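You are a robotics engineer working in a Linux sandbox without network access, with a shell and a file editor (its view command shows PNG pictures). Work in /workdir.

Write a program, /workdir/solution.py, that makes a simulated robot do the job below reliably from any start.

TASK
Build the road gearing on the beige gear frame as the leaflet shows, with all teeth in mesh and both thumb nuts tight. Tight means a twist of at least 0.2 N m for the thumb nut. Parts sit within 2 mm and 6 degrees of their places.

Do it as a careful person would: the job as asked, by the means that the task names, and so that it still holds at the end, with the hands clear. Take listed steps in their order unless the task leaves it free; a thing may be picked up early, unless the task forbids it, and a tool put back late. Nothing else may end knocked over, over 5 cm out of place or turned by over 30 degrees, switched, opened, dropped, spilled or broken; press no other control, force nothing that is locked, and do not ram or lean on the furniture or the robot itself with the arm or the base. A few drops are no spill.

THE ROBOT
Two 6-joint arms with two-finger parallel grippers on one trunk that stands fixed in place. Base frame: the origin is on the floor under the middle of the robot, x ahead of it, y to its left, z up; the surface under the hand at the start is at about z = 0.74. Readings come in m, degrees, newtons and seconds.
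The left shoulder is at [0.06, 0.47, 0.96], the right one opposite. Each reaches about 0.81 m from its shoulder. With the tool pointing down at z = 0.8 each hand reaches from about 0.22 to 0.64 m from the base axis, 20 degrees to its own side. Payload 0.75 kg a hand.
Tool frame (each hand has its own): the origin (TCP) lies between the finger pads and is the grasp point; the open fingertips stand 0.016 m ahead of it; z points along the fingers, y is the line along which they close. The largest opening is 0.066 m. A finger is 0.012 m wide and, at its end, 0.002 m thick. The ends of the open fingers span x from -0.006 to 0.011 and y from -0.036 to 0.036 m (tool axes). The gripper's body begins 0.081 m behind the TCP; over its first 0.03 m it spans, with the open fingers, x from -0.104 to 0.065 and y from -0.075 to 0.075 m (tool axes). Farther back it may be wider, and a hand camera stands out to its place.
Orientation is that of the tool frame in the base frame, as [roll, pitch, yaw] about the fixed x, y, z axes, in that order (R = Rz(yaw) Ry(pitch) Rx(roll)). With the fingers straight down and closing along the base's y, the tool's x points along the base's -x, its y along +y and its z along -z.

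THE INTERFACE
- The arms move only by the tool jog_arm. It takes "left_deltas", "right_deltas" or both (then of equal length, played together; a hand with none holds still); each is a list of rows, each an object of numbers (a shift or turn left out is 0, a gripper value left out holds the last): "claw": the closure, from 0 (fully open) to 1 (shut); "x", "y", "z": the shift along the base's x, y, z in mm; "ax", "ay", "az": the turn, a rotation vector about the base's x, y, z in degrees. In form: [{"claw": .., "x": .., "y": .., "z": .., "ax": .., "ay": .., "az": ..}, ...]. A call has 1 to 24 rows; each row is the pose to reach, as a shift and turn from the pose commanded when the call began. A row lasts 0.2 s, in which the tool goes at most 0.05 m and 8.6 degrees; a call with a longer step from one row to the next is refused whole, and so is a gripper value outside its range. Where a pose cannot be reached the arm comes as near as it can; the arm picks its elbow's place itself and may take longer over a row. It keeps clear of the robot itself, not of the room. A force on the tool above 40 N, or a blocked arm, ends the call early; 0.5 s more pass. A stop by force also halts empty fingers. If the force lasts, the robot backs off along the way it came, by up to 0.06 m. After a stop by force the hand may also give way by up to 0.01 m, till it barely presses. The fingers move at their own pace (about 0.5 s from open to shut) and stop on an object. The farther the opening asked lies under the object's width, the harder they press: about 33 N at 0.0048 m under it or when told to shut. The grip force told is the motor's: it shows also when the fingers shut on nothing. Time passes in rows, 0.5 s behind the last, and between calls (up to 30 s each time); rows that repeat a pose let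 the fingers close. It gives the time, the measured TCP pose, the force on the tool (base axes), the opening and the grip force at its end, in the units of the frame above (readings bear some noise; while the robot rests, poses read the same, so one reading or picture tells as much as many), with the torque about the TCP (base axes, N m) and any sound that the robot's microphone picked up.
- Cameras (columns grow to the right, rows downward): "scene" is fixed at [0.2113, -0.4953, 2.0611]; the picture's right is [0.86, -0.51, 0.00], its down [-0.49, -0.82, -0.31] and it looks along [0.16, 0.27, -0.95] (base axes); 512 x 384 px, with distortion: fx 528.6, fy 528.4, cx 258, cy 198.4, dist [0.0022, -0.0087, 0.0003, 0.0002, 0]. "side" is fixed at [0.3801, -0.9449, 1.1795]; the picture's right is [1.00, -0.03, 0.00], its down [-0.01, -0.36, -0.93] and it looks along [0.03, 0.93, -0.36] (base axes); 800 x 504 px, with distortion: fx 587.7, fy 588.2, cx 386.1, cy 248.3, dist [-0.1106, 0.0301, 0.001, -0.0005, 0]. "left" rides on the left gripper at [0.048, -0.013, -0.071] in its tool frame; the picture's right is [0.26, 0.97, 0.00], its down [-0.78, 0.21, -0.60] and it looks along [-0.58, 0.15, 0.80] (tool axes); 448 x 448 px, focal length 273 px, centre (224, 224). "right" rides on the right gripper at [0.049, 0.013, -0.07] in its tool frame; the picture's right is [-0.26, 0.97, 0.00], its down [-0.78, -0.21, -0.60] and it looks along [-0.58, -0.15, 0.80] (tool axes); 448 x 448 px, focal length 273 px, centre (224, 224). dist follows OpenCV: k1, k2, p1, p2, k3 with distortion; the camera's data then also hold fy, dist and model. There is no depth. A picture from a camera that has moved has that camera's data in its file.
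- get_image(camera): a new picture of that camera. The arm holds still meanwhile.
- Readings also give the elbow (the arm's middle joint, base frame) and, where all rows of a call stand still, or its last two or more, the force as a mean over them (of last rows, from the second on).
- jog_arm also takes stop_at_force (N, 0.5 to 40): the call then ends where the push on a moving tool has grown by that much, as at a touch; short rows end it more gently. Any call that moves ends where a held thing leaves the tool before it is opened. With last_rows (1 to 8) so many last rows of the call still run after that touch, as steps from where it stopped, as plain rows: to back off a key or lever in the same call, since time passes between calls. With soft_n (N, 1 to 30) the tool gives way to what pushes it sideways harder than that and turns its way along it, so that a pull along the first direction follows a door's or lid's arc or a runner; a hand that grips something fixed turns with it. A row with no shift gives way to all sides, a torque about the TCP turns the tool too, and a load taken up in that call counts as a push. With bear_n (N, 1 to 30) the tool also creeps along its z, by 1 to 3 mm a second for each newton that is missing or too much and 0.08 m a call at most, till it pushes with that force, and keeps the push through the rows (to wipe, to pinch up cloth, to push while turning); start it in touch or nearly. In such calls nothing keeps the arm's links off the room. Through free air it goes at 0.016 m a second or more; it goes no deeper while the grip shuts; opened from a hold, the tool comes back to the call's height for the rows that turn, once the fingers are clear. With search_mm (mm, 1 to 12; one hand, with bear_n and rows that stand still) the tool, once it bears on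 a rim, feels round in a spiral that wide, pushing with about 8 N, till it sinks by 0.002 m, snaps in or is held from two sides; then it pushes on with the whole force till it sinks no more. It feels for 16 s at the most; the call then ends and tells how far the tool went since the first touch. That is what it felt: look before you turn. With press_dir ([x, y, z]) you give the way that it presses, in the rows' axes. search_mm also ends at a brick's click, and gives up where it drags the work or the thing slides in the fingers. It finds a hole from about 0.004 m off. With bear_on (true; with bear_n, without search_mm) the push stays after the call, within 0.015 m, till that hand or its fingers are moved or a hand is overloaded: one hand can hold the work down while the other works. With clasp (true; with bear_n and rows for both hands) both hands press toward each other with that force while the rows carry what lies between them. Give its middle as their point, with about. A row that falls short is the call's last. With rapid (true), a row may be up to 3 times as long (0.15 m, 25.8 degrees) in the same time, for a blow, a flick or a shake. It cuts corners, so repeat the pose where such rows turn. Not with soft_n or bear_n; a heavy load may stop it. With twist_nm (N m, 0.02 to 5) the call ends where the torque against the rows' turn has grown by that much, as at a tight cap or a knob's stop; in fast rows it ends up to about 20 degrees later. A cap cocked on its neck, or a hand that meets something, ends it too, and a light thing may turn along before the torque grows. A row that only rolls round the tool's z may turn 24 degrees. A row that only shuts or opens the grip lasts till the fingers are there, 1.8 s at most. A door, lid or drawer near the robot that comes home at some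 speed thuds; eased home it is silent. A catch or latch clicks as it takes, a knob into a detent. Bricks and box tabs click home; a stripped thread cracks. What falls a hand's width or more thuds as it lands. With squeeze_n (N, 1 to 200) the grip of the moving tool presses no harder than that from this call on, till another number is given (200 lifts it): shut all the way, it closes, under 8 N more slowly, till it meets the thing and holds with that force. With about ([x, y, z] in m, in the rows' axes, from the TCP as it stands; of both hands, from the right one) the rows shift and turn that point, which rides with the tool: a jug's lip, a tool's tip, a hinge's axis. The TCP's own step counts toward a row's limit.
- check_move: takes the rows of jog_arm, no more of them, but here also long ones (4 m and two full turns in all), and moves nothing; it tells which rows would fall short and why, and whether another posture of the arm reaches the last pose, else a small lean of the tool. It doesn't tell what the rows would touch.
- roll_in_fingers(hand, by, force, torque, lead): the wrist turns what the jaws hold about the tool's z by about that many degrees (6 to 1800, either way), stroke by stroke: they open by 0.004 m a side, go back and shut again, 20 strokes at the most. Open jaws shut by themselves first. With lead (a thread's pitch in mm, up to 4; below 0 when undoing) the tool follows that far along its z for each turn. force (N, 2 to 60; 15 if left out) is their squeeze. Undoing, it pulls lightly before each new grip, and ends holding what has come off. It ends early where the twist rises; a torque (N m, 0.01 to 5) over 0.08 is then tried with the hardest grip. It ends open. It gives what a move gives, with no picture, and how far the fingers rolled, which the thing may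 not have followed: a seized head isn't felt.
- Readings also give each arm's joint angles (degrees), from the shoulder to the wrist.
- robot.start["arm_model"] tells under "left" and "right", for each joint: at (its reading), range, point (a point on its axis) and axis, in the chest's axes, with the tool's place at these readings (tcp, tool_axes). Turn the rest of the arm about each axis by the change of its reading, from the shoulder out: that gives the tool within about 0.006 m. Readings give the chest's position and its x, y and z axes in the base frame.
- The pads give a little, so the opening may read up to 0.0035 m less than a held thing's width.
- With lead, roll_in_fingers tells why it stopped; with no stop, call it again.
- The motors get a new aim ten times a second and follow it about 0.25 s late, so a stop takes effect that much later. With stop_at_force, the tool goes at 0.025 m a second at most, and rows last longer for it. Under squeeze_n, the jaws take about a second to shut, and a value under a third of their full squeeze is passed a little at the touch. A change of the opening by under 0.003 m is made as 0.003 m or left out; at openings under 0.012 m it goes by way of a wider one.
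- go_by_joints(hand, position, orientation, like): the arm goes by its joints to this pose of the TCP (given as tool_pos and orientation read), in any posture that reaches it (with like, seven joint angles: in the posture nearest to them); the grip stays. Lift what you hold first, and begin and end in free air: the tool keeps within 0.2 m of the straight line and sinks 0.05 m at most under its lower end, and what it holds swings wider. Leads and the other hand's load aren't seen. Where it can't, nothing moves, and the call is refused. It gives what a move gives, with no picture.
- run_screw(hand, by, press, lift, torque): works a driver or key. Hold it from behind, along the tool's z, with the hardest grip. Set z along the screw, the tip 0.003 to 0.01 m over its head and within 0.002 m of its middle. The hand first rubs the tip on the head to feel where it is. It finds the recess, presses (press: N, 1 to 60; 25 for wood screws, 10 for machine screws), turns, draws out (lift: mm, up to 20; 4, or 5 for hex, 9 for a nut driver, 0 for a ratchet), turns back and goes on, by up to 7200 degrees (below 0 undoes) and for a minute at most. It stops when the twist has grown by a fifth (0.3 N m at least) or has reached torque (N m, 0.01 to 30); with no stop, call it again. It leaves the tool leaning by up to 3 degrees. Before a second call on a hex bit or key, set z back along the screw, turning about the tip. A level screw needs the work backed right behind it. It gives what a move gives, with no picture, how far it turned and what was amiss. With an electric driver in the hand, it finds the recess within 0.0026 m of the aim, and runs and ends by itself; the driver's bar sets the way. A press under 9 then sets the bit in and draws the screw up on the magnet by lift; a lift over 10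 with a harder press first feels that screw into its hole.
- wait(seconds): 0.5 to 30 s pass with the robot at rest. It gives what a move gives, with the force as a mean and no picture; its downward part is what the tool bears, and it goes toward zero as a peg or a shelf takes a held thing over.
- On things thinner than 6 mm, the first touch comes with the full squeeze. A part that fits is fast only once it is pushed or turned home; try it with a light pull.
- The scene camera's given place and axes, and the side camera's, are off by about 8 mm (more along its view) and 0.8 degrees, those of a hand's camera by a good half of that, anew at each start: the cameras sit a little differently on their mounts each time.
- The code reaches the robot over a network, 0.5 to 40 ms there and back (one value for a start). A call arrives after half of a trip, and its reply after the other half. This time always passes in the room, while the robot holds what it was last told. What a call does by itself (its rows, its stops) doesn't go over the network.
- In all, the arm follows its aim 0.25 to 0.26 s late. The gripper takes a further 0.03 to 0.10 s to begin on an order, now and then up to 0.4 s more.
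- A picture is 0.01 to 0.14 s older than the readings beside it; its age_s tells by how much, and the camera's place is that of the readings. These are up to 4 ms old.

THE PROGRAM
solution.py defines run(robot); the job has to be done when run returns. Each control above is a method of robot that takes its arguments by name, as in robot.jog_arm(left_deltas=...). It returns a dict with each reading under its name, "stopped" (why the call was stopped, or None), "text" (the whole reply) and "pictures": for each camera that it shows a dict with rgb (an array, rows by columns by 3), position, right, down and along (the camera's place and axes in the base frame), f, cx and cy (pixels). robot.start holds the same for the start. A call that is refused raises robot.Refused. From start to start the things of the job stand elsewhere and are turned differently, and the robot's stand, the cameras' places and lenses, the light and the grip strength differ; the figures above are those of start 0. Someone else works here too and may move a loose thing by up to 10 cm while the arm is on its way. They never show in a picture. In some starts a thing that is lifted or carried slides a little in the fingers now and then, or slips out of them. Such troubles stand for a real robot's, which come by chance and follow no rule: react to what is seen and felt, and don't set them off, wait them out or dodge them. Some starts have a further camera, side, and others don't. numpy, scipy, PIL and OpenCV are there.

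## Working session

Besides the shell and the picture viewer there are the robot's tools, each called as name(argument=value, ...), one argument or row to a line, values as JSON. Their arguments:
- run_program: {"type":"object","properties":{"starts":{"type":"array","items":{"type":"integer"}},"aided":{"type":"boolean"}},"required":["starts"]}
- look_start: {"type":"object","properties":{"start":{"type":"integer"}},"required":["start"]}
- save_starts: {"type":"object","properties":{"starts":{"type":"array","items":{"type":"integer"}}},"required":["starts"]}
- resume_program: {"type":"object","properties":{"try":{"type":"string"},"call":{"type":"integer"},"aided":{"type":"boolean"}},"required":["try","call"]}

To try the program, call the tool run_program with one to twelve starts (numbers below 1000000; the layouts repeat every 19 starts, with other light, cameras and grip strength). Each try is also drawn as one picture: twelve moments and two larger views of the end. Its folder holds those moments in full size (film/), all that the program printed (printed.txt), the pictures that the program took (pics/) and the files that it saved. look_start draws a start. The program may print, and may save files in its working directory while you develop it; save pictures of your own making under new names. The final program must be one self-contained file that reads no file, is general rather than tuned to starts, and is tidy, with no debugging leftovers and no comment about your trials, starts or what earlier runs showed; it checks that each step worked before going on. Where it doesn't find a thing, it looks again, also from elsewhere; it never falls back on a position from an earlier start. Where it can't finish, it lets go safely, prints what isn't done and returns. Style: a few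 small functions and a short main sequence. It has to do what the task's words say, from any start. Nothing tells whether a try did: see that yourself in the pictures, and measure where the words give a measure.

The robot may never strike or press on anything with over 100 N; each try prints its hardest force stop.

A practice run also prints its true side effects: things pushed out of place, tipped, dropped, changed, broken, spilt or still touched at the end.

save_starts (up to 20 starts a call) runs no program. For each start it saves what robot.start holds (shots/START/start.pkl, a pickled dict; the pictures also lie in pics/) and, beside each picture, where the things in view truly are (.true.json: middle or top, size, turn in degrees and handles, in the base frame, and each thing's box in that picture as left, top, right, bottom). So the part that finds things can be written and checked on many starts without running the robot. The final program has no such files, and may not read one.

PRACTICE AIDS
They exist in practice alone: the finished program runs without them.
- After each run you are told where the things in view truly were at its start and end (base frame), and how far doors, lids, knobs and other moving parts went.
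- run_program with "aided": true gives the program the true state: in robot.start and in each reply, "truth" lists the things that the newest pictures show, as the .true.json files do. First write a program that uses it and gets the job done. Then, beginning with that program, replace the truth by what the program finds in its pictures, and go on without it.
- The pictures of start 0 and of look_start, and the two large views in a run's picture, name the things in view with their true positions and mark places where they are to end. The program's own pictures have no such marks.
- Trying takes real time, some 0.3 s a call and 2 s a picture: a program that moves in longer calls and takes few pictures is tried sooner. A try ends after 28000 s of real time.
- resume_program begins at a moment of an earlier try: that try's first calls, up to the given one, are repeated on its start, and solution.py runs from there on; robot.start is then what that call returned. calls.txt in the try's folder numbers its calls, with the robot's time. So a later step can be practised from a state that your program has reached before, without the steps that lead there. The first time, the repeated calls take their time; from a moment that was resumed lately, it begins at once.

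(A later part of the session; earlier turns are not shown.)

```bash
cd /workdir && wc -l src/*.py dev/*.py && cat dev/build.sh && cat src/a_geometry.py src/b_shapes.py src/c_belief.py
```

```text
    90 src/a_geometry.py
   150 src/b_shapes.py
    85 src/c_belief.py
   171 src/d_arm.py
    79 src/e_scene.py
   157 src/f_sight.py
   106 src/g_bench.py
    92 src/h_moves.py
    66 src/i_grips.py
    91 src/j_handling.py
    73 src/k_fitting.py
    64 src/l_nuts.py
    77 src/m_steps.py
    12 src/z_main.py
    37 dev/base.py
    16 dev/ckpt.py
    11 dev/collect1.py
    29 dev/common.py
    16 dev/ff3.py
   106 dev/fitall.py
     7 dev/fitall2.py
    25 dev/fitall3.py
    33 dev/fitfinger.py
    52 dev/fitfinger2.py
    75 dev/fitframe.py
    29 dev/ft.py
    19 dev/ft2.py
    23 dev/ft3.py
    23 dev/idp.py
     7 dev/idq.py
    22 dev/idr.py
    10 dev/ids.py
    12 dev/im.py
    15 dev/kerr.py
    32 dev/kerr2.py
    70 dev/kin.py
    25 dev/lagdata.py
    11 dev/lg.py
    47 dev/off.py
    13 dev/off12.py
    29 dev/ortho.py
    16 dev/plot.py
    46 dev/rec.py
    68 dev/replay.py
     9 dev/sc1.py
    25 dev/sc2.py
    17 dev/sc3.py
    18 dev/show.py
    17 dev/sv.py
   101 dev/vis0.py
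    12 dev/x1.py
    19 dev/x10.py
    33 dev/x11.py
    12 dev/x12.py
    43 dev/x2.py
    31 dev/x3.py
    30 dev/x4.py
    24 dev/x5.py
    24 dev/x6.py
    31 dev/x7.py
    28 dev/x8.py
    19 dev/x9.py
  2730 total
#!/bin/bash
# usage: build.sh [extra files]  -> solution.py with the recorder
cd /workdir; cat src/[a-y]_*.py "$@" dev/rec.py > solution.py; python -m py_compile solution.py
"""Builds the road gearing: four gears and a spacer on the shafts, the bridge bar, two thumb nuts.

The scene camera tells roughly where things lie. The hand cameras fit the known outlines of the
parts to their pictures, and one Kalman filter turns these fits into the poses of the parts and
the errors of the arms. Lengths are in mm and angles in radians; poses are 4 x 4 matrices.
"""
from collections import namedtuple
from itertools import product

import cv2
import numpy as np
from numpy.linalg import inv, norm
from scipy.spatial.transform import Rotation

DEG = np.pi / 180
TABLE = 740.0
UP = np.array([0.0, 0.0, 1.0])


class Trouble(Exception):
    """A step that did not work."""


# ---------------------------------------------------------------- geometry

def rotation(vector):
    return cv2.Rodrigues(np.asarray(vector, float))[0]


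def pose(place=(0, 0, 0), turn=(0, 0, 0)):
    """The pose with this origin and this rotation (a rotation vector or a matrix)."""
    result = np.eye(4)
    result[:3, :3] = turn if np.ndim(turn) == 2 else rotation(turn)
    result[:3, 3] = place
    return result


def step(six):
    return pose(six[:3], six[3:])


def as_six(T):
    """Shift and rotation vector of a pose: the inverse of step."""
    sine = np.array([T[2, 1] - T[1, 2], T[0, 2] - T[2, 0], T[1, 0] - T[0, 1]]) / 2
    small = norm(sine) < 1e-3 and np.trace(T[:3, :3]) > 0
    return np.r_[T[:3, 3], sine if small else cv2.Rodrigues(T[:3, :3].copy())[0].ravel()]


def difference(goal, now):
    """Shift and turn, in the base's axes, that lead from one pose to the other."""
    return as_six(pose(goal[:3, 3] - now[:3, 3], goal[:3, :3] @ now[:3, :3].T))


def shifted(T, shift, turn=(0, 0, 0)):
    """The pose shifted, and turned about its own origin, in the base's axes."""
    return pose(T[:3, 3] + shift, rotation(turn) @ T[:3, :3])


def straight(start, goal, shift, turn):
    """Poses on the straight way to the goal, at most this shift and this turn apart."""
    change = difference(goal, start)
    count = int(max(norm(change[:3]) / shift, norm(change[3:]) / turn)) + 1
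    return [shifted(start, share * change[:3], share * change[3:]) for share in np.arange(1, count) / count] + [goal]


def carry(T, points):
    return points @ T[:3, :3].T + T[:3, 3]


def upright(place, yaw=0.0):
    return pose(place, yaw * UP)


def yaw_of(T):
    return np.arctan2(T[1, 0], T[0, 0])


def wrap(angle, period=2 * np.pi):
    return (angle + period / 2) % period - period / 2


def heading(angle):
    return np.stack([np.cos(angle), np.sin(angle), np.zeros_like(angle)], -1)


def leaning(place, azimuth, tilt):
    """A tool pose whose fingers point down, tilted toward the azimuth, and close level."""
    return pose(place, rotation(azimuth * UP) @ rotation([0, np.pi - tilt, 0]))


# ---------------------------------------------------------------- shapes
# An edge is a row of six numbers: a point on it and its direction there.

def arc(centre, radius, z, angles):
    return np.c_[np.r_[centre, z] + radius * heading(angles), heading(angles + np.pi / 2)]


def ring(centre, radius, z, count):
    return arc(centre, radius, z, np.arange(count) * 2 * np.pi / count)


def line(start, end, spacing):
    span = np.subtract(end, start)
    count = max(1, round(norm(span) / spacing))
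    points = start + np.outer(np.arange(count) + 0.5, span) / count
    return np.c_[points, np.tile(span / norm(span), (count, 1))]


def teeth(count, bottom, top):
    """Flanks, roots and tips of a gear of module 2.5, with a tooth on its x axis."""
    pitch = 1.25 * count
    tooth = [arc((0, 0), pitch - 3.05, top, np.array([np.pi / count]))]
    for side in (1, -1):
        tooth.append(line((pitch - 1, side * 2.0, top), (pitch + 2.3, side * 0.75, top), 1.7))
        tooth.append(line((pitch + 2.45, side * 0.65, bottom), (pitch + 2.45, side * 0.65, top), 10))
    tooth = np.vstack(tooth).reshape(-1, 3)
    return np.vstack([(tooth @ rotation(2 * np.pi * k / count * UP).T).reshape(-1, 6) for k in range(count)])


class Cylinder:
    def __init__(self, radius, bottom, top, centre=(0, 0), spacing=3.0):
        self.radius, self.bottom, self.top = radius, bottom, top
        self.centre, self.spacing = np.array(centre, float), spacing

    def outline(self, eye):
        """The two rims and the two sides that bound it as seen from the eye."""
        away = eye[:2] - self.centre
        toward = np.arctan2(away[1], away[0])
        spread = np.arccos(min(1, self.radius / norm(away)))
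        count = round(2 * np.pi * self.radius / self.spacing)
        edges = [ring(self.centre, self.radius, self.top, count),
                 arc(self.centre, self.radius, self.bottom, toward + np.linspace(-1, 1, count // 3))]
        for angle in (toward + spread, toward - spread):
            foot = np.r_[self.centre, 0] + self.radius * heading(angle)
            edges.append(line(foot + self.bottom * UP, foot + self.top * UP, self.spacing))
        return np.vstack(edges)

    def distance(self, points):
        side = norm(points[..., :2] - self.centre, axis=-1) - self.radius
        return solid_distance(np.stack([side, np.maximum(self.bottom - points[..., 2], points[..., 2] - self.top)]))

    def hides(self, points, rays):
        enter, leave = slab(points[:, 2], rays[:, 2], self.bottom, self.top)
        offset, flat = points[:, :2] - self.centre, rays[:, :2]
        nearest = np.clip(-(offset * flat).sum(1) / (flat ** 2).sum(1), enter, leave)
        return (enter < leave) & (norm(offset + nearest[:, None] * flat, axis=1) < self.radius - 0.25)


class Box:
    def __init__(self, low, high, spacing=8.0):
        self.low, self.high, self.spacing = np.array(low, float), np.array(high, float), spacing

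    def outline(self, eye):
        """Each side's lower edge if it faces the eye, else its upper one, short of the corners."""
        edges = []
        for across, along in ((0, 1), (1, 0)):
            for bound, sign in ((self.low, -1), (self.high, 1)):
                start, end = self.low.copy(), self.high.copy()
                start[across] = end[across] = bound[across]
                start[2] = end[2] = self.low[2] if sign * (eye - bound)[across] > 0 else self.high[2]
                start[along] += 5
                end[along] -= 5
                edges.append(line(start, end, min(self.spacing, norm(end - start) / 4)))
        return np.vstack(edges)

    def distance(self, points):
        return solid_distance(np.moveaxis(np.maximum(self.low - points, points - self.high), -1, 0))

    def hides(self, points, rays):
        enter, leave = slab(points, rays, self.low, self.high)
        return enter.max(1) < leave.min(1)


def slab(start, ray, low, high):
    """The part of a ray, from 0 to 1, that lies between two planes."""
    first, second = (low + 0.25 - start) / (ray + 1e-9), (high - 0.25 - start) / (ray + 1e-9)
    return np.maximum(np.minimum(first, second), 0), np.minimum(np.maximum(first, second), 1)


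def solid_distance(beyond):
    """Signed distance to a solid, from how far a point lies beyond each pair of its faces."""
    return norm(np.maximum(beyond, 0), axis=0) + np.minimum(beyond.max(0), 0)


class Shape:
    """A thing's solids, standing on z = 0; the plain ones and the marks give the edges to fit."""

    def __init__(self, plain=(), rough=(), marks=(), period=0.0):
        self.plain, self.solids, self.marks, self.period = list(plain), [*plain, *rough], list(marks), period

    def edges(self, eye):
        return np.vstack([solid.outline(eye) for solid in self.plain] + self.marks)


def gear(rims, hub, height, marks=()):
    """A gear with rims of (teeth, bottom, top) and a hub of this radius and height above them."""
    return Shape([Cylinder(hub, rims[-1][2], height)],
                 [Cylinder(1.25 * count + 2.5, bottom, top) for count, bottom, top in rims],
                 [ring((0, 0), 5.2, height, 16), *(teeth(*rim) for rim in rims), *marks],
                 2 * np.pi / np.gcd.reduce([rim[0] for rim in rims]))


SHAFTS = (80.75, 37.75, -22.75, -80.75)
PLATE, SEAT, SHOULDER, PIN_TOP, STUD_TOP = 25.9, 28.0, 66.0, 73.9, 88.9
TIPS = (STUD_TOP, PIN_TOP, PIN_TOP, STUD_TOP)
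SHAPES = {
    "frame": Shape([Box((-54.3, -136.4, 20.5), (54.3, 112.7, PLATE))]
                   + [Cylinder(4.9, SEAT, SHOULDER, (0, y), 4) for y in SHAFTS]
                   + [Cylinder(2.92, SHOULDER, tip, (0, y), 4) for y, tip in zip(SHAFTS, TIPS)],
                   [Box((-54, -155, 0), (54, 131, 8)), Box((-54, -136, 0), (54, 112, 2))],
                   [ring((0, y), 7.9, PLATE + 0.7, 12) for y in SHAFTS]
                   + [line((-48, y, 3), (48, y, 3), 10) for y in (-155.1, 131.2)]),
    "crank pinion": gear([(14, 0, 9.6)], 10.4, 37.8),
    "idler gear": gear([(20, 0, 9.6)], 10.4, 37.8),
    "double gear": gear([(28, 0, 9.6), (12, 9.6, 24.5)], 9.25, 37.8),
    "shaft spacer": Shape([Cylinder(10.95, 0, 13.7, spacing=1.5)], marks=[ring((0, 0), 5.15, 13.7, 22)]),
    "final wheel": gear([(34, 0, 9.4)], 12.8, 23.6, [ring((0, 0), 33.4, 9.4, 40)]),
    "bridge bar": Shape([Box((-10.95, -92.75, 0), (10.95, 92.75, 7.9), 6)],
                        marks=[ring((0, y), 3.5, 7.9, 12) for y in SHAFTS]),
    "thumb nut": Shape([Cylinder(13.27, 3.8, 12.9, spacing=2)], [Cylinder(7, 0, 4)], [ring((0, 0), 3.0, 12.9, 12)]),
}


def finger_corners(gap, side):
    """The corners of one finger's hull, in the tool's axes."""
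    return np.array([(x, side * (gap / 2 + y), z) for z, xs, ys in (
        (16, (-1.1, 8.7), (0, 2)), (-30, (-17.5, 18.2), (4.5, 21.6)), (-60, (-29, 36), (7.5, 31)))
        for x in xs for y in ys])


def finger_shape(gap):
    """The edges of the fingers and of their windows that the hand's camera sees, in the tool's axes."""
    marks = []
    for side in (1, -1):
        corner = finger_corners(gap, side)
        apex, *ends = [(x, side * (gap / 2 + y), z) for x, y, z in ((2.6, 1.8, -2.2), (-7.2, 4.5, -30), (8.3, 4.5, -30))]
        marks += [line(corner[a], corner[b], 2) for a, b in ((3, 7), (0, 4), (0, 2))] + [line(apex, end, 2) for end in ends]
    return Shape(marks=marks)


# ---------------------------------------------------------------- what is known

class Belief:
    """A Kalman filter over the errors of the arms and cameras and the poses of the things."""

    def __init__(self):
        self.mean, self.spread = np.zeros(0), np.zeros((0, 0))

    def add(self, sigmas):
        """Makes room for more unknowns and returns their indices."""
        slots = len(self.mean) + np.arange(len(sigmas))
        self.mean = np.r_[self.mean, np.zeros(len(sigmas))]
        self.spread = np.pad(self.spread, (0, len(sigmas)))
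        self.loosen(slots, sigmas)
        return slots

    def loosen(self, slots, sigmas):
        self.spread[slots, slots] += np.square(sigmas)

    def slope(self, measure, slots):
        """How the pose that measure() gives changes, in its own axes, with these unknowns."""
        back, result = inv(measure()), np.zeros((6, len(self.mean)))
        for slot in slots:
            self.mean[slot] += 1e-5
            result[:, slot] = as_six(back @ measure()) / 1e-5
            self.mean[slot] -= 1e-5
        return result

    def rewrite(self, slots, rows, sigmas):
        """Makes these unknowns' errors the given mixtures of all errors, plus new noise."""
        change = np.eye(len(self.mean))
        change[slots] = rows
        self.spread = change @ self.spread @ change.T
        self.loosen(slots, sigmas)

    def update(self, measure, slots, fitted, weight, pull):
        """Takes in a fit whose cost, for a small step s from the fitted pose, is s'Ws - 2 s'pull."""
        before = self.mean.copy()
        for _ in range(3):
            slope = self.slope(measure, slots)
            miss = as_six(inv(fitted) @ measure()) + slope @ (before - self.mean)
            gain = self.spread @ slope.T @ inv(np.eye(6) + weight @ slope @ self.spread @ slope.T)
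            self.mean = before + gain @ (pull - weight @ miss)
        self.spread = self.spread - gain @ weight @ slope @ self.spread
        self.spread = (self.spread + self.spread.T) / 2


class Thing:
    """A shape with an uncertain pose: in the room, in a hand or on another thing."""

    def __init__(self, belief, name, shape, holder=None):
        self.belief, self.name, self.shape, self.holder = belief, name, shape, holder
        self.own, self.anchor, self.state = belief.add(np.zeros(6)), np.eye(4), "unseen"

    @property
    def slots(self):
        return np.r_[self.own, self.holder.slots] if self.holder else self.own

    @property
    def local(self):
        return self.anchor @ step(self.belief.mean[self.own])

    @property
    def pose(self):
        return self.holder.pose @ self.local if self.holder else self.local

    def set(self, local, sigmas, holder=None, slope=0.0):
        """Gives it a new pose in the room or on a holder; slope ties the pose's error to the others."""
        self.anchor, self.holder = local, holder
        self.belief.mean[self.own] = 0
        self.belief.rewrite(self.own, slope, sigmas)

    def hand_to(self, holder, sigmas):
        """Passes it, where it is, to a holder or (with None) to the room."""
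        def local():
            return inv(holder.pose) @ self.pose if holder else self.pose
        slots = np.r_[self.slots, holder.slots] if holder else self.slots
        self.set(local(), sigmas, holder, self.belief.slope(local, np.unique(slots)))


def six(shift, turn):
    """Six sigmas from shifts (mm) and turns (degrees), each one number or three."""
    return np.r_[np.broadcast_to(shift, 3), np.broadcast_to(turn, 3) * DEG]
```

```bash
cd /workdir && cat src/d_arm.py src/e_scene.py
```

```text
# ---------------------------------------------------------------- the arms

JOINTS = [0, 1, 3, 4, 5, 6]
OPEN_GAP = 66.1
SLACK, MOUNTING = six(0.5, 0.17), six(4.5, 0.45)
FRICTION = np.array([0.3, 0.24, 0.26, 0.15, 0.15, 0.25])
# Mass (kg), first joint behind which it lies, and the two points of the chain that it lies between.
LINKS = ((0.8, 1, 2), (0.35, 2, 3), (0.5, 3, 4), (0.6, 4, 6))


class Arm:
    """One arm: its readings, a model of where its hand truly is, and its moves."""

    def __init__(self, robot, belief, side):
        self.robot, self.belief, self.side = robot, belief, side
        self.outward = 1 if side == "left" else -1
        model = robot.start["arm_model"][side]
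        chest = 1000 * np.array(robot.start["chest position"])
        self.zero, self.limits = (np.radians(model[key])[JOINTS] for key in ("at", "range"))
        self.points = chest + 1000 * np.array(model["point"])[JOINTS]
        self.axes = np.array([axis / norm(axis) for axis in np.array(model["axis"])[JOINTS]])
        self.end = pose(chest + 1000 * np.array(model["tcp"]),
                        Rotation.from_matrix(np.transpose(model["tool_axes"])).as_matrix())
        self.shoulder = pose(self.points[1])
        self.offsets, self.sags = belief.add(np.full(6, 2.2 * DEG)), belief.add(np.full(6, 0.15 * DEG))
        self.base, self.slack = belief.add(six(3, 0.7)), belief.add(SLACK)
        self.slots = np.r_[self.offsets, self.sags, self.base, self.slack]
        self.q = self.zero
        self.read(robot.start)
        picture = robot.start["pictures"][side]
        axes = Rotation.from_matrix(np.c_[picture["right"], picture["down"], picture["along"]]).as_matrix()
        self.lens, self.fingers = Thing(belief, "camera", None, self), Thing(belief, "fingers", None, self)
        self.mount = inv(self.chain(self.q)[0]) @ pose(1000 * picture["position"], axes)
        self.lens.set(self.mount, MOUNTING, self)
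        self.command, self.held, self.calibrated = self.chain(self.q)[0], None, False

    def read(self, reply):
        """Takes in a reply. The model's slack is forgotten as far as the arm has moved."""
        before = self.q
        turn = Rotation.from_euler("xyz", reply[self.side + "_orientation"], degrees=True).as_matrix()
        told = pose(1000 * np.array(reply[self.side + "_tool_pos"]), turn)
        self.q = self.solve(told, np.radians(reply[self.side + "_joint angles"])[JOINTS])[0]
        self.load = self.weight(self.q)
        self.gap = 1000 * reply[self.side + "_finger_gap"]
        self.reply = reply
        kept = 0.98 * np.exp(-abs(self.q - before).max() / (25 * DEG))
        self.belief.mean[self.slack] *= kept
        self.belief.rewrite(self.slack, kept * np.eye(len(self.belief.mean))[self.slack], SLACK * np.sqrt(1 - kept ** 2))

    def chain(self, q):
        """The tool's pose as the motors tell it, with the joints' axes and points on them."""
        T, axes, points = np.eye(4), [], []
        for axis, point, angle in zip(self.axes, self.points, q - self.zero):
            axes.append(T[:3, :3] @ axis)
            points.append(carry(T, point))
            turn = rotation(axis * angle)
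            T = T @ pose(point - turn @ point, turn)
        return T @ self.end, np.array(axes), np.array(points)

    def solve(self, goal, q):
        """The joint angles near q for a pose as the motors tell it, and whether they reach it."""
        for _ in range(30):
            T, axes, points = self.chain(q)
            miss = difference(goal, T) / [200, 200, 200, 1, 1, 1]
            if norm(miss) < 1e-5:
                return q, True
            slope = np.c_[np.cross(axes, T[:3, 3] - points) / 200, axes].T
            change = np.linalg.solve(slope.T @ slope + 1e-4 * np.eye(6), slope.T @ miss)
            q = q + change * min(1, 0.4 / abs(change).max())
        return q, False

    def weight(self, q):
        """The torque (N m) that the arm's own weight puts on each joint."""
        T, axes, points = self.chain(q)
        points = np.vstack([points, T[:3, 3]])
        torques = np.zeros(6)
        for mass, first, last in LINKS:
            count = first + 1 if last < 6 else 6
            levers = (points[first] + points[last]) / 2 - points[:count]
            torques[:count] += (axes[:count] * np.cross(levers, -UP)).sum(1) * mass * 0.00981
        return torques

    def tool(self, q=None):
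        """Where the tool truly is, now or at these readings."""
        q, load = (self.q, self.load) if q is None else (q, self.weight(q))
        error = self.belief.mean
        bent = self.chain(q + error[self.offsets] + error[self.sags] * load)[0]
        return self.shoulder @ step(error[self.base]) @ inv(self.shoulder) @ bent @ step(error[self.slack])

    pose = property(tool)

    def joints(self, goal, near=None):
        """The readings at which the tool truly has this pose; None if it is not well within reach."""
        error = self.belief.mean
        if near is None:
            away = goal[:3, 3] - self.points[1]
            near = np.array([-self.outward * np.arctan2(away[1], away[0]), 0.4, 1.4, 0, 0.9, 0])
        goal = self.shoulder @ inv(step(error[self.base])) @ inv(self.shoulder) @ goal @ inv(step(error[self.slack]))
        q, reached = self.solve(goal, near)
        q = q - error[self.offsets] - error[self.sags] * self.weight(q)
        return q if reached and self.margin(q) > 0 else None

    def reach(self, goal, near=None):
        """The readings for a pose that has to be reached."""
        q = self.joints(goal, near)
        if q is None:
            raise Trouble(f"the {self.side} arm cannot reach where it has to")
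        return q

    def margin(self, q):
        """How far the joints are from their ends, from a straight elbow and from a straight wrist."""
        return min((q - self.limits[:, 0]).min() - DEG, (self.limits[:, 1] - q).min() - DEG, q[2] - 10 * DEG, q[4] - 8 * DEG)

    def jog(self, commands, claw=None, **options):
        """Commands these poses, as the motors tell them, one to a row unless they lie too far apart."""
        commands = [between for pair in zip([self.command, *commands], commands) for between in straight(*pair, 48, 8.3 * DEG)]
        for first in range(0, len(commands), 24):
            rows = []
            for command in commands[first:first + 24]:
                change = np.round(difference(command, self.command) / six(1, 1), 4)
                rows.append(dict(zip(("x", "y", "z", "ax", "ay", "az"), change.tolist())))
                if claw is not None:
                    rows[-1]["claw"] = claw
            self.read(self.robot.jog_arm(**{self.side + "_deltas": rows}, **options))
            self.command = command
            if self.reply["stopped"]:
                self.command = self.chain(self.q)[0]
                raise Trouble(f"the {self.side} arm was stopped: {self.reply['stopped']}")

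    def lead(self, q, way):
        """How far each joint's aim must lead it, against weight and friction, to turn it this way."""
        load = self.weight(q)
        return (np.clip(way / (0.2 * DEG), -1, 1) * (FRICTION + 0.075 * abs(load)) - 0.175 * load) * DEG

    def follow(self, path, pace=35, **options):
        """Moves through these readings, by at most pace mm to a row."""
        commands = []
        for start, end in zip([self.q, *path], path):
            first, last = (q + self.lead(q, end - start) for q in (start, end))
            between = [self.chain(q)[0] for q in np.linspace(first, last, 6)]
            steps = np.array([difference(a, b) for a, b in zip(between, between[1:])])
            length = 5 * max(norm(steps[:, :3], axis=1).max(), 300 * norm(steps[:, 3:], axis=1).max())
            commands += [self.chain(q)[0] for q in np.linspace(first, last, int(length / pace) + 2)[bool(commands):]]
        self.jog(commands, **options)

    def move(self, goal, pace=20, **options):
        """Takes the tool to this pose along a straight line."""
        path = [self.q]
        for between in straight(self.pose, goal, 25, 10 * DEG):
            path.append(self.reach(between, path[-1]))
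        self.follow(path[1:], pace, **options)

    def settle(self, goal, within, tries=4):
        """Comes down to this pose from above and aside, so that each joint turns one way, till it is that near."""
        aside, bias = 26 * UP + 11 * heading(bearing(self, goal[:3, 3]) + np.pi / 2), np.zeros(3)
        for _ in range(tries):
            self.follow([self.reach(shifted(goal, aside)), self.reach(shifted(goal, bias))], 9)
            miss = goal[:3, 3] - self.tool()[:3, 3]
            if norm(miss * (1, 1, 0.4)) < within:
                break
            bias += 0.5 * miss

    def sync(self):
        """Gives the present command anew as an absolute one."""
        aim = self.solve(self.command, self.q)[0]
        self.read(self.robot.go_by_joints(
            hand=self.side, position=(self.command[:3, 3] / 1000).tolist(), like=np.degrees(np.insert(aim, 2, 0)).tolist(),
            orientation=Rotation.from_matrix(self.command[:3, :3]).as_euler("xyz", degrees=True).tolist()))

    def open(self, gap=OPEN_GAP, **options):
        self.jog([self.command], claw=float(np.clip(1 - gap / OPEN_GAP, 0, 1)), **options)
# ---------------------------------------------------------------- the scene camera

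GRID_X, GRID_Y = np.meshgrid(np.arange(180, 900, 2.0), np.arange(-640, 640, 2.0), indexing="ij")
# Brightness, warmth and greenness against the table's: the least and the most of each.
COLOURS = {
    "table": ((-9, -9, -0.06), (9, 0.09, 0.06)),
    "beige": ((0.1, 0.3, 0.01), (9, 0.65, 0.13)),
    "copper": ((-9, 0.45, -0.12), (9, 9, 0.08)),
    "brass": ((-9, 0.28, 0.05), (9, 9, 9)),
    "silver": ((-0.25, 0.1, -0.06), (9, 0.33, 0.06)),
    "black": ((-9, 0.1, -0.06), (-0.2, 0.33, 0.06)),
    "red": ((-9, 0.5, -9), (9, 9, -0.16)),
}
# Colour, height of what shows it, half sizes, and the turns to try, in degrees.
LOOKS = {
    "frame": ("beige", PLATE, (54, 124), range(-12, 13)),
    "bridge bar": ("red", 26, (11, 92), range(-90, 90, 2)),
    "final wheel": ("black", 10, (43,), (0,)),
    "double gear": ("silver", 10, (35,), (0,)),
    "idler gear": ("brass", 12, (26,), (0,)),
    "crank pinion": ("copper", 16, (19,), (0,)),
    "shaft spacer": ("silver", 12, (11,), (0,)),
    "thumb nut": ("brass", 12, (14,), (0,)),
}


def top_view(picture, height):
    """The colour masks of a fixed camera's picture, as seen from above at a height over the table."""
    points = np.stack([GRID_X, GRID_Y, np.full_like(GRID_X, TABLE + height)], -1) / 1000 - picture["position"]
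    x, y = (points @ picture[axis] / (points @ picture["along"]) for axis in ("right", "down"))
    k1, k2 = picture.get("dist", (0, 0))[:2]
    stretch = picture["f"] * (1 + k1 * (x * x + y * y) + k2 * (x * x + y * y) ** 2)
    columns, rows = (np.float32(value * stretch + picture[key] - 0.5) for value, key in ((x, "cx"), (y, "cy")))
    rgb = cv2.remap(np.float32(picture["rgb"]), columns, rows, cv2.INTER_LINEAR, borderValue=(np.nan,) * 3)
    red, green, blue = np.moveaxis(np.log(rgb + 8), -1, 0)
    tone = np.stack([(red + green + blue) / 3, red - blue, green - (red + blue) / 2], -1)
    tone -= np.nanmedian(tone[(abs(GRID_X - 430) < 150) & (abs(GRID_Y - 100) < 300)], axis=0)
    return {name: np.float32(((tone > low) & (tone < high)).all(-1)) for name, (low, high) in COLOURS.items()}


def footprint(x, y, sizes, yaw):
    """How far points lie outside a disc (one size) or a turned rectangle (two)."""
    if len(sizes) == 1:
        return np.hypot(x, y) - sizes[0]
    cos, sin = np.cos(yaw), np.sin(yaw)
    return np.maximum(abs(x * cos + y * sin) - sizes[0], abs(y * cos - x * sin) - sizes[1])


def best_patch(masks, colour, sizes, turns, bonus):
    """Score, place and turn of the patch of this colour and size that stands out best on the table."""
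    reach = 2 * round(norm(sizes) / 2) + 16
    x, y = np.mgrid[-reach:reach + 1:2, -reach:reach + 1:2]
    best = (-9, None, None)
    for yaw in np.multiply(turns, DEG):
        outside = footprint(x, y, sizes, yaw)
        inside, around = (np.float32(zone / zone.sum()) for zone in (outside < 0, (outside > 2) & (outside < 12)))
        score = cv2.filter2D(masks[colour], -1, inside - around) + bonus
        score += 0.5 * (cv2.filter2D(masks["table"], -1, around) - 1)
        if score.max() > best[0]:
            peak = score > score.max() - 0.01
            peak &= np.hypot(GRID_X - GRID_X.flat[score.argmax()], GRID_Y - GRID_Y.flat[score.argmax()]) < 8
            best = (score.max(), np.array([GRID_X[peak].mean(), GRID_Y[peak].mean()]), yaw)
    return best


def leaflet_foot(table, frame):
    """Middle and turn of the leaflet's lower edge, the straight end of the bare table behind the frame."""
    covered = cv2.morphologyEx(np.uint8((table == 0) & (GRID_X > frame[0] + 58)), cv2.MORPH_OPEN, np.ones((17, 17)))
    x, y = GRID_X[covered.argmax(0), 0], GRID_Y[0]
    near = (x > frame[0] + 62) & (abs(y - frame[1]) < 400)
    best = (60, frame + (60, 0), 0.0)
    for yaw in np.arange(-35, 36) * DEG:
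        across = x * np.cos(yaw) + y * np.sin(yaw)
        for on_line in (abs(across - across[near, None]) < 4)[::5] & near:
            if on_line.sum() > best[0]:
                best = (on_line.sum(), np.array([np.median(x[on_line]), np.median(y[on_line])]), yaw)
    return best[1:]
```

```bash
cd /workdir && cat src/f_sight.py src/g_bench.py src/h_moves.py
```

```text
# ---------------------------------------------------------------- the hand cameras

class View:
    """A hand camera's picture, made ready for fitting edges to it."""

    def __init__(self, arm):
        picture = arm.robot.get_image(camera=arm.side)["pictures"][arm.side]
        self.arm, self.focal = arm, picture["f"]
        self.centre = np.array([picture["cx"], picture["cy"]]) - 0.5
        self.image = cv2.GaussianBlur(np.float32(picture["rgb"]), (0, 0), 0.6)
        self.size = np.array(self.image.shape[1::-1])
        bright = 16 * np.sqrt(self.image + 8)
        gx, gy = cv2.Sobel(bright, -1, 1, 0, scale=1 / 8), cv2.Sobel(bright, -1, 0, 1, scale=1 / 8)
        xx, xy, yy = (cv2.GaussianBlur(part.sum(2), (0, 0), 0.8) for part in (gx * gx, gx * gy, gy * gy))
        self.edginess = [np.float32(np.maximum(((xx - yy) * np.cos(2 * angle) + 2 * xy * np.sin(2 * angle))
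                                               / (xx + yy + 30), 0) ** 2) for angle in np.arange(12) * np.pi / 12]
        self.widened = {}

    def pixels(self, points):
        return points[..., :2] / np.maximum(points[..., 2:], 3) * self.focal + self.centre

    def project(self, seen, edges):
        """Pixels of the edges, and their normals there, for one pose or many in the camera's axes."""
        turn = np.swapaxes(seen[..., :3, :3], -1, -2)
        points = edges[:, :3] @ turn + seen[..., None, :3, 3]
        at = self.pixels(points)
        along = self.pixels(points + 0.1 * edges[:, 3:] @ turn) - at
        return at, along[..., ::-1] * [-1, 1] / (norm(along, axis=-1, keepdims=True) + 1e-9)

    def clear(self, with_fingers):
        """Marks the pixels that can be used: all but the rim and, if asked, what the fingers hide."""
        mask = np.zeros(self.image.shape[:2], np.uint8)
        for side in (1, -1) if with_fingers else ():
            corners = self.pixels(carry(inv(self.arm.lens.local), finger_corners(self.arm.gap, side)))
            cv2.fillConvexPoly(mask, cv2.convexHull(np.int32(corners)), 1)
        mask[[0, -1]] = mask[:, [0, -1]] = 1
        self.usable = cv2.dilate(mask, np.ones((7, 7))) == 0

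    def cells(self, at):
        column, row = np.moveaxis(np.int32(np.clip(at + 0.5, 0, self.size - 1)), -1, 0)
        return row, column

    def agreement(self, seen, edges, width):
        """For each pose, how well edges of the right direction lie within this many pixels."""
        if width not in self.widened:
            disc = cv2.getStructuringElement(cv2.MORPH_ELLIPSE, (2 * (width // 2) + 1,) * 2)
            self.widened[width] = np.array([cv2.GaussianBlur(cv2.dilate(layer, disc), (0, 0), width / 2)
                                            for layer in self.edginess])
        at, normals = self.project(seen, edges)
        layers = np.int32(np.round(np.arctan2(normals[..., 1], normals[..., 0]) * 12 / np.pi)) % 12
        cells = self.cells(at)
        return ((self.widened[width][(layers, *cells)] - 0.25) * self.usable[cells]).mean(-1)

    def offsets(self, at, normals, reach):
        """How far along each normal the picture's likeliest edge lies, and how clear it is."""
        shifts = np.arange(-reach - 1.5, reach + 1.6, 0.5)
        profile = 0
        for aside in (-1, 0, 1):
            grid = np.float32((at + aside * normals[:, ::-1] * [-1, 1])[:, None] + shifts[:, None] * normals[:, None])
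            profile += cv2.remap(self.image, grid, None, cv2.INTER_LINEAR, borderMode=cv2.BORDER_REPLICATE) / 3
        slope = norm(profile[:, 2:] - profile[:, :-2], axis=2)
        before, here, after, shifts = slope[:, :-2], slope[:, 1:-1], slope[:, 2:], shifts[2:-2]
        merit = np.sqrt(here) * np.exp(-(shifts / reach) ** 2) * (here >= before) * (here > after)
        best = (np.arange(len(at)), merit.argmax(1))
        fine = (before - after)[best] / ((before + after - 2 * here)[best] - 1e-6) / 4
        return shifts[best[1]] + np.clip(fine, -0.5, 0.5), np.clip((here[best] - 3) / 8, 0, 1) * (merit[best] > 0)

    def slopes(self, seen, edges):
        """How each edge moves along its normal with a small step of the thing."""
        at, normals = self.project(seen, edges)
        return np.stack([((self.pixels(carry(seen @ step(nudge), edges[:, :3])) - at) * normals).sum(1) / 1e-4
                         for nudge in 1e-4 * np.eye(6)], 1)


def open_edges(view, thing, seen, others):
    """The edges of a thing at this pose that neither it nor another thing hides from the camera."""
    eye = inv(seen)[:3, 3]
    edges = thing.shape.edges(eye)
    edges = edges[carry(seen, edges[:, :3])[:, 2] > 15]
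    for shape, into in others:
        points = carry(into, edges[:, :3])
        rays = carry(into, eye) - points
        edges = edges[~np.any([solid.hides(points, rays) for solid in shape.solids], axis=0)]
    return edges


def distinct(steps, metric):
    """The steps that lie farther than 1 from all those kept before them."""
    kept = steps[:1]
    for candidate in steps[1:]:
        if ((kept - candidate) @ metric * (kept - candidate)).sum(1).min() > 1:
            kept = np.vstack([kept, candidate])
    return kept


def search(view, start, edges, spread):
    """The poses, within the spread of the expected one, whose edges agree best with the picture."""
    random = np.random.default_rng(0)
    edges = edges[random.permutation(len(edges))[:250]]
    inside = view.usable[view.cells(view.project(start, edges)[0])]
    slopes = view.slopes(start, edges[inside] if inside.sum() > 10 else edges)
    stiffness, precision = slopes.T @ slopes / len(slopes), inv(spread)
    steps, width = np.zeros((1, 6)), 2 * spread
    for pixels in (8, 4, 2):
        cells = np.sqrt(np.linalg.det(np.eye(6) + width @ stiffness / pixels ** 2))
        count = int(np.clip(60 * cells, 300, 4000))
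        steps = np.vstack([steps, steps[random.integers(len(steps), size=count)]
                           + random.multivariate_normal(np.zeros(6), width, count, method="cholesky")])
        poses = np.tile(np.eye(4), (len(steps), 1, 1))
        poses[:, :3, :3], poses[:, :3, 3] = Rotation.from_rotvec(steps[:, 3:]).as_matrix(), steps[:, :3]
        merit = view.agreement(start @ poses, edges, pixels) - 0.002 * (steps @ precision * steps).sum(1)
        steps = distinct(steps[np.argsort(-merit)[:300]], stiffness / (0.5 * pixels) ** 2)[:12]
        width = inv(precision + stiffness / (0.7 * pixels) ** 2)
    return [start @ step(guess) for guess in steps[:6]]


def refine(view, thing, seen, start, spread, others):
    """Slides a pose onto the picture's edges; gives its merit, the pose and the fit's cost terms."""
    for reach in (4, 3, 2, 2, 1.5):
        edges = open_edges(view, thing, seen, others)
        edges = edges[view.usable[view.cells(view.project(seen, edges)[0])]]
        if len(edges) < 15:
            return 0, seen, None, None
        offsets, clear = view.offsets(*view.project(seen, edges), reach)
        weights = clear / (1 + (offsets / (0.35 * reach)) ** 2) * min(1, 50 / len(edges)) / 0.4 ** 2
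        slopes = view.slopes(seen, edges)
        weight, pull = slopes.T * weights @ slopes, slopes.T @ (weights * offsets)
        fitted, precision = seen, inv(spread)
        seen = seen @ step(np.linalg.solve(weight + precision, pull - precision @ as_six(inv(start) @ seen)))
    return np.mean(clear * np.exp(-(offsets / 0.8) ** 2)), fitted, weight, pull


def track(view, thing, things, least=0.42):
    """Finds a thing in the view, where it is expected, and takes the fit into the belief."""
    belief, lens = thing.belief, view.arm.lens

    def seen():
        return inv(lens.pose) @ thing.pose
    slots = np.union1d(lens.slots, thing.slots)
    slope, start = belief.slope(seen, slots), seen()
    spread = slope @ belief.spread @ slope.T + np.diag(six(0.02, 0.005) ** 2)
    others = [(other.shape, inv(other.pose) @ thing.pose) for other in things]
    view.clear(thing is not view.arm.fingers)
    edges = open_edges(view, thing, start, others)
    if view.usable[view.cells(view.project(start, edges)[0])].sum() < 15:
        return False
    guesses = search(view, start, edges, spread)
    fit = max((refine(view, thing, guess, start, spread, others) for guess in guesses), key=lambda fit: fit[0])
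    if thing.shape.period and spread[5, 5] > (3 * DEG) ** 2:
        turned = fit[1] @ np.array([upright(0, yaw) for yaw in np.linspace(-0.5, 0.5, 150) * thing.shape.period])
        guesses = turned[np.argsort(-view.agreement(turned, edges, 1))[:12:3]]
        fit = max([fit] + [refine(view, thing, guess, start, spread, others) for guess in guesses], key=lambda fit: fit[0])
    if fit[0] >= least:
        belief.update(seen, slots, *fit[1:])
    return fit[0] >= least


# ---------------------------------------------------------------- the bench

BAR_REST = Shape([], [Box((-23, -76, 0), (23, 76, 5))] + [Box((-23, y - 6, 0), (23, y + 6, 18)) for y in (-58, 58)])
LEAFLET = Shape([], [Box((0, -250, -20), (200, 250, 310))])
STAND = Shape([], [Box((-400, -900, -100), (195, 900, 115))])
FLOOR = Shape([], [Box((-900, -1500, -50), (1500, 1500, 0))])


def finger_points(gap):
    """Points on the fingers, in the tool's axes."""
    points = []
    for side in (1, -1):
        corner = finger_corners(gap, side).reshape(3, 4, 3)
        corner = np.concatenate([corner, (corner + corner[:, [2, 0, 3, 1]]) / 2], 1)
        points += [*np.linspace(corner[0], corner[1], 10), *np.linspace(corner[1], corner[2], 4)]
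    return np.vstack(points)


# Points on the camera, on the near end of the gripper and on its motor, in the tool's axes.
HAND_POINTS = np.vstack([np.stack(np.meshgrid(*block), -1).reshape(-1, 3) for block in (
    ((44, 56, 68), (-26, -13, 0, 13, 26), (-68, -80, -92)),
    ((-30, 0, 30), np.linspace(-75, 75, 7), -81),
    ((-106, -70), (-25, 0, 25), (-81, -120)))])


class Bench:
    """The robot and all that it knows of the things before it."""

    def __init__(self, robot):
        self.robot, self.belief = robot, Belief()
        self.arms = [Arm(robot, self.belief, side) for side in ("left", "right")]
        self.scene = self.belief.add([15, 15, DEG, 0.012])
        self.things = [Thing(self.belief, name, SHAPES[name]) for name in [*LOOKS, "thumb nut"]]
        self.frame, self.bar = self.things[:2]
        self.fixtures = {"table": (FLOOR, upright(TABLE * UP)), "stand": (STAND, upright(TABLE * UP))}

    def named(self, name, state):
        return [thing for thing in self.things if (thing.name, thing.state) == (name, state)]

    def known(self):
        return [thing for thing in self.things if thing.state != "unseen"]

    def from_scene(self, place, yaw, height=0.0):
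        """The pose for a place that the scene camera gives, and how it depends on that camera's errors."""
        x, y = place - (450, 0)
        mixture = np.array([[1, 0, -y, x], [0, 1, x, y], [0, 0, 1, 0]])
        error = mixture @ self.belief.mean[self.scene]
        found = upright(np.r_[place - error[:2], TABLE + height], yaw - error[2])
        slope = np.zeros((6, len(self.belief.mean)))
        slope[:2, self.scene], slope[5, self.scene] = -found[:2, :2].T @ mixture[:2], -mixture[2]
        return found, slope

    def survey(self):
        """Finds the frame, once, and every loose part in a picture of the scene camera."""
        picture = self.robot.get_image(camera="scene")["pictures"]["scene"]
        views, bonus = {}, np.zeros_like(GRID_X)
        for thing in self.things:
            colour, height, sizes, turns = LOOKS[thing.name]
            if thing.state in ("unseen", "lying"):
                if height not in views:
                    views[height] = top_view(picture, height)
                score, place, yaw = best_patch(views[height], colour, sizes, turns, bonus)
                thing.state = "lying" if score > 0.42 else "unseen"
                if thing.state == "lying":
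                    self.note(thing, place, yaw, picture)
                    bonus[footprint(GRID_X - place[0], GRID_Y - place[1], sizes, yaw) < 4] = -9
            if thing is self.frame:
                if thing.state == "unseen":
                    return
                x, y = GRID_X - self.frame_patch[0], GRID_Y - self.frame_patch[1]
                bonus -= 9 * (footprint(x, y, sizes, 0) < 0) + np.maximum(np.hypot(x, y) - 450, 0) / 150

    def note(self, thing, place, yaw, picture):
        """Takes in where the scene camera shows a thing."""
        raised = thing is self.bar and ("rest" not in self.fixtures or norm(self.from_scene(place, yaw)[0][:2, 3] - self.fixtures["rest"][1][:2, 3]) < 15)
        found, slope = self.from_scene(place, yaw, 18 * raised)
        if thing is self.frame:
            thing.set(found @ pose((0, 11.85, 0)), six((3, 3, 0.1), (0.02, 0.02, 1)), slope=slope)
            thing.state, self.frame_patch = "fitted", place
            foot = self.from_scene(*leaflet_foot(top_view(picture, 0)["table"], place))[0]
            self.fixtures["leaflet"] = (LEAFLET, foot @ pose((-4, 0, 0), (0, 20 * DEG, 0)))
        elif thing is self.bar:
            thing.set(found, six((3, 3, 0.4), (0.2, 0.3, 2)), slope=slope)
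        else:
            thing.set(found, six((3, 3, 0.3), (0.3, 0.3, 1 + thing.shape.period / DEG / 2)), slope=slope)
        if raised:
            self.fixtures["rest"] = (BAR_REST, shifted(found, -18 * UP))

    def obstacles(self, but=()):
        """The shapes that stand in the room, each with the way from the room into its own axes."""
        standing = [(thing.shape, thing.pose) for thing in self.known() if thing.state != "held" and thing not in but]
        standing += [fixture for name, fixture in self.fixtures.items() if name not in but]
        return [(shape, inv(place)) for shape, place in standing]

    def look(self, arm, *wanted):
        """Fits these things to a new picture of the arm's camera; tells whether each was found."""
        view = View(arm)
        return [track(view, thing, self.known()) for thing in wanted]


def clearance(points, obstacles):
    """The least distance of these points from the obstacles."""
    return min(solid.distance(local).min() for shape, into in obstacles
               for local in [carry(into, points)] for solid in shape.solids)


# ---------------------------------------------------------------- getting about

def hull_points(shape):
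    return np.vstack([solid.outline(np.array([1e3, 1e3, 1e3]))[::2, :3] for solid in shape.solids])


def moving_points(arm):
    """Points on the hand and on what it holds, in the tool's axes."""
    held = [carry(arm.held.local, hull_points(arm.held.shape))] if arm.held else []
    return np.vstack([finger_points(arm.gap), HAND_POINTS, *held])


def travel(bench, arm, goal):
    """Goes to these readings by the joints, as high as it takes to keep clear of everything."""
    points, obstacles = moving_points(arm), bench.obstacles()

    def room(q):
        return clearance(carry(arm.tool(q), points), obstacles)
    needed, best = min(30, 0.8 * room(arm.q), 0.8 * room(goal)), (-np.inf, None)
    for first, second in sorted(np.ndindex(5, 5), key=sum):
        corners = [q - [0, 6 * DEG * lift, 0, 0, 0, 0] for q, lift in ((arm.q, first), (goal, second))]
        least = min(room(q) - min(30, needed + 100 * min(share, 1 - share))
                    for share, q in zip(np.linspace(0, 1, 25), np.linspace(*corners, 25)))
        if least > best[0]:
            best = (least, corners[not first:1 + bool(second)])
        if least >= 0:
            break
    arm.follow(best[1] + [goal])


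def bearing(arm, point):
    """The azimuth of a point as seen from the arm's shoulder."""
    away = point - arm.shoulder[:3, 3]
    return np.arctan2(away[1], away[0])


def park(bench, arm):
    """Takes the arm out to its side, where it hides nothing from the scene camera."""
    azimuth = 35 * DEG * arm.outward
    goal = arm.joints(leaning(arm.shoulder[:3, 3] + 260 * heading(azimuth) + 70 * UP, azimuth, 0))
    if abs(goal - arm.q).max() > 8 * DEG:
        travel(bench, arm, goal)
        arm.sync()


def go_to_view(bench, arm, point, distance, swing=0, tilt=0, ray=30, room=25):
    """Puts the camera at about this distance from a point, which then lies on the ray (degrees off the fingers)."""
    points, obstacles = moving_points(arm), bench.obstacles()
    toward = np.array([-np.sin(ray * DEG), 0.1 * arm.outward, np.cos(ray * DEG)])
    for more, farther in sorted(np.ndindex(6, 5), key=sum):
        tool = leaning(point, bearing(arm, point) + swing * DEG, (tilt + 7 * more) * DEG)
        tool = tool @ pose(-arm.lens.local[:3, 3] - (distance + 25 * farther) * toward)
        q = arm.joints(tool)
        if q is not None and arm.margin(q) > 3 * DEG and clearance(carry(tool, points), obstacles) > room:
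            travel(bench, arm, q)
            return True
    return False


def find_camera(arm):
    """Learns where the camera sits from its views of the fingers at three openings; tells whether these agree."""
    arm.lens.set(arm.mount, MOUNTING, arm)
    for gap in (40, 53, OPEN_GAP):
        arm.open(gap)
        arm.fingers.shape = finger_shape(arm.gap)
        if not track(View(arm), arm.fingers, [], 0.58):
            return False
    return True


def calibrate(bench, arm):
    """Learns the camera's place on the hand, and then the arm's errors from views of the frame."""
    middle, placed, fits = carry(bench.frame.pose, 40 * UP), False, 0
    for distance, swing, tilt, ray in 2 * ((280, 0, 20, 18), (210, -30, 15, 30), (190, 30, 30, 22), (200, 0, 0, 42),
                                           (330, 20, 15, 15), (330, -20, 15, 15), (250, 0, 30, 12)):
        if fits < 4 and go_to_view(bench, arm, middle, distance, swing, tilt, ray, 25 if fits else 60):
            placed = placed or find_camera(arm)
            fits += placed and bench.look(arm, bench.frame)[0]
    if fits < 4:
        raise Trouble(f"the {arm.side} camera does not find the frame or its own fingers")
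    arm.calibrated = True


def bring_in(bench, arm):
    """Gets an arm ready to work, with the other one out of its way."""
    for other in bench.arms:
        if other is not arm:
            park(bench, other)
    if not arm.calibrated:
        calibrate(bench, arm)
```

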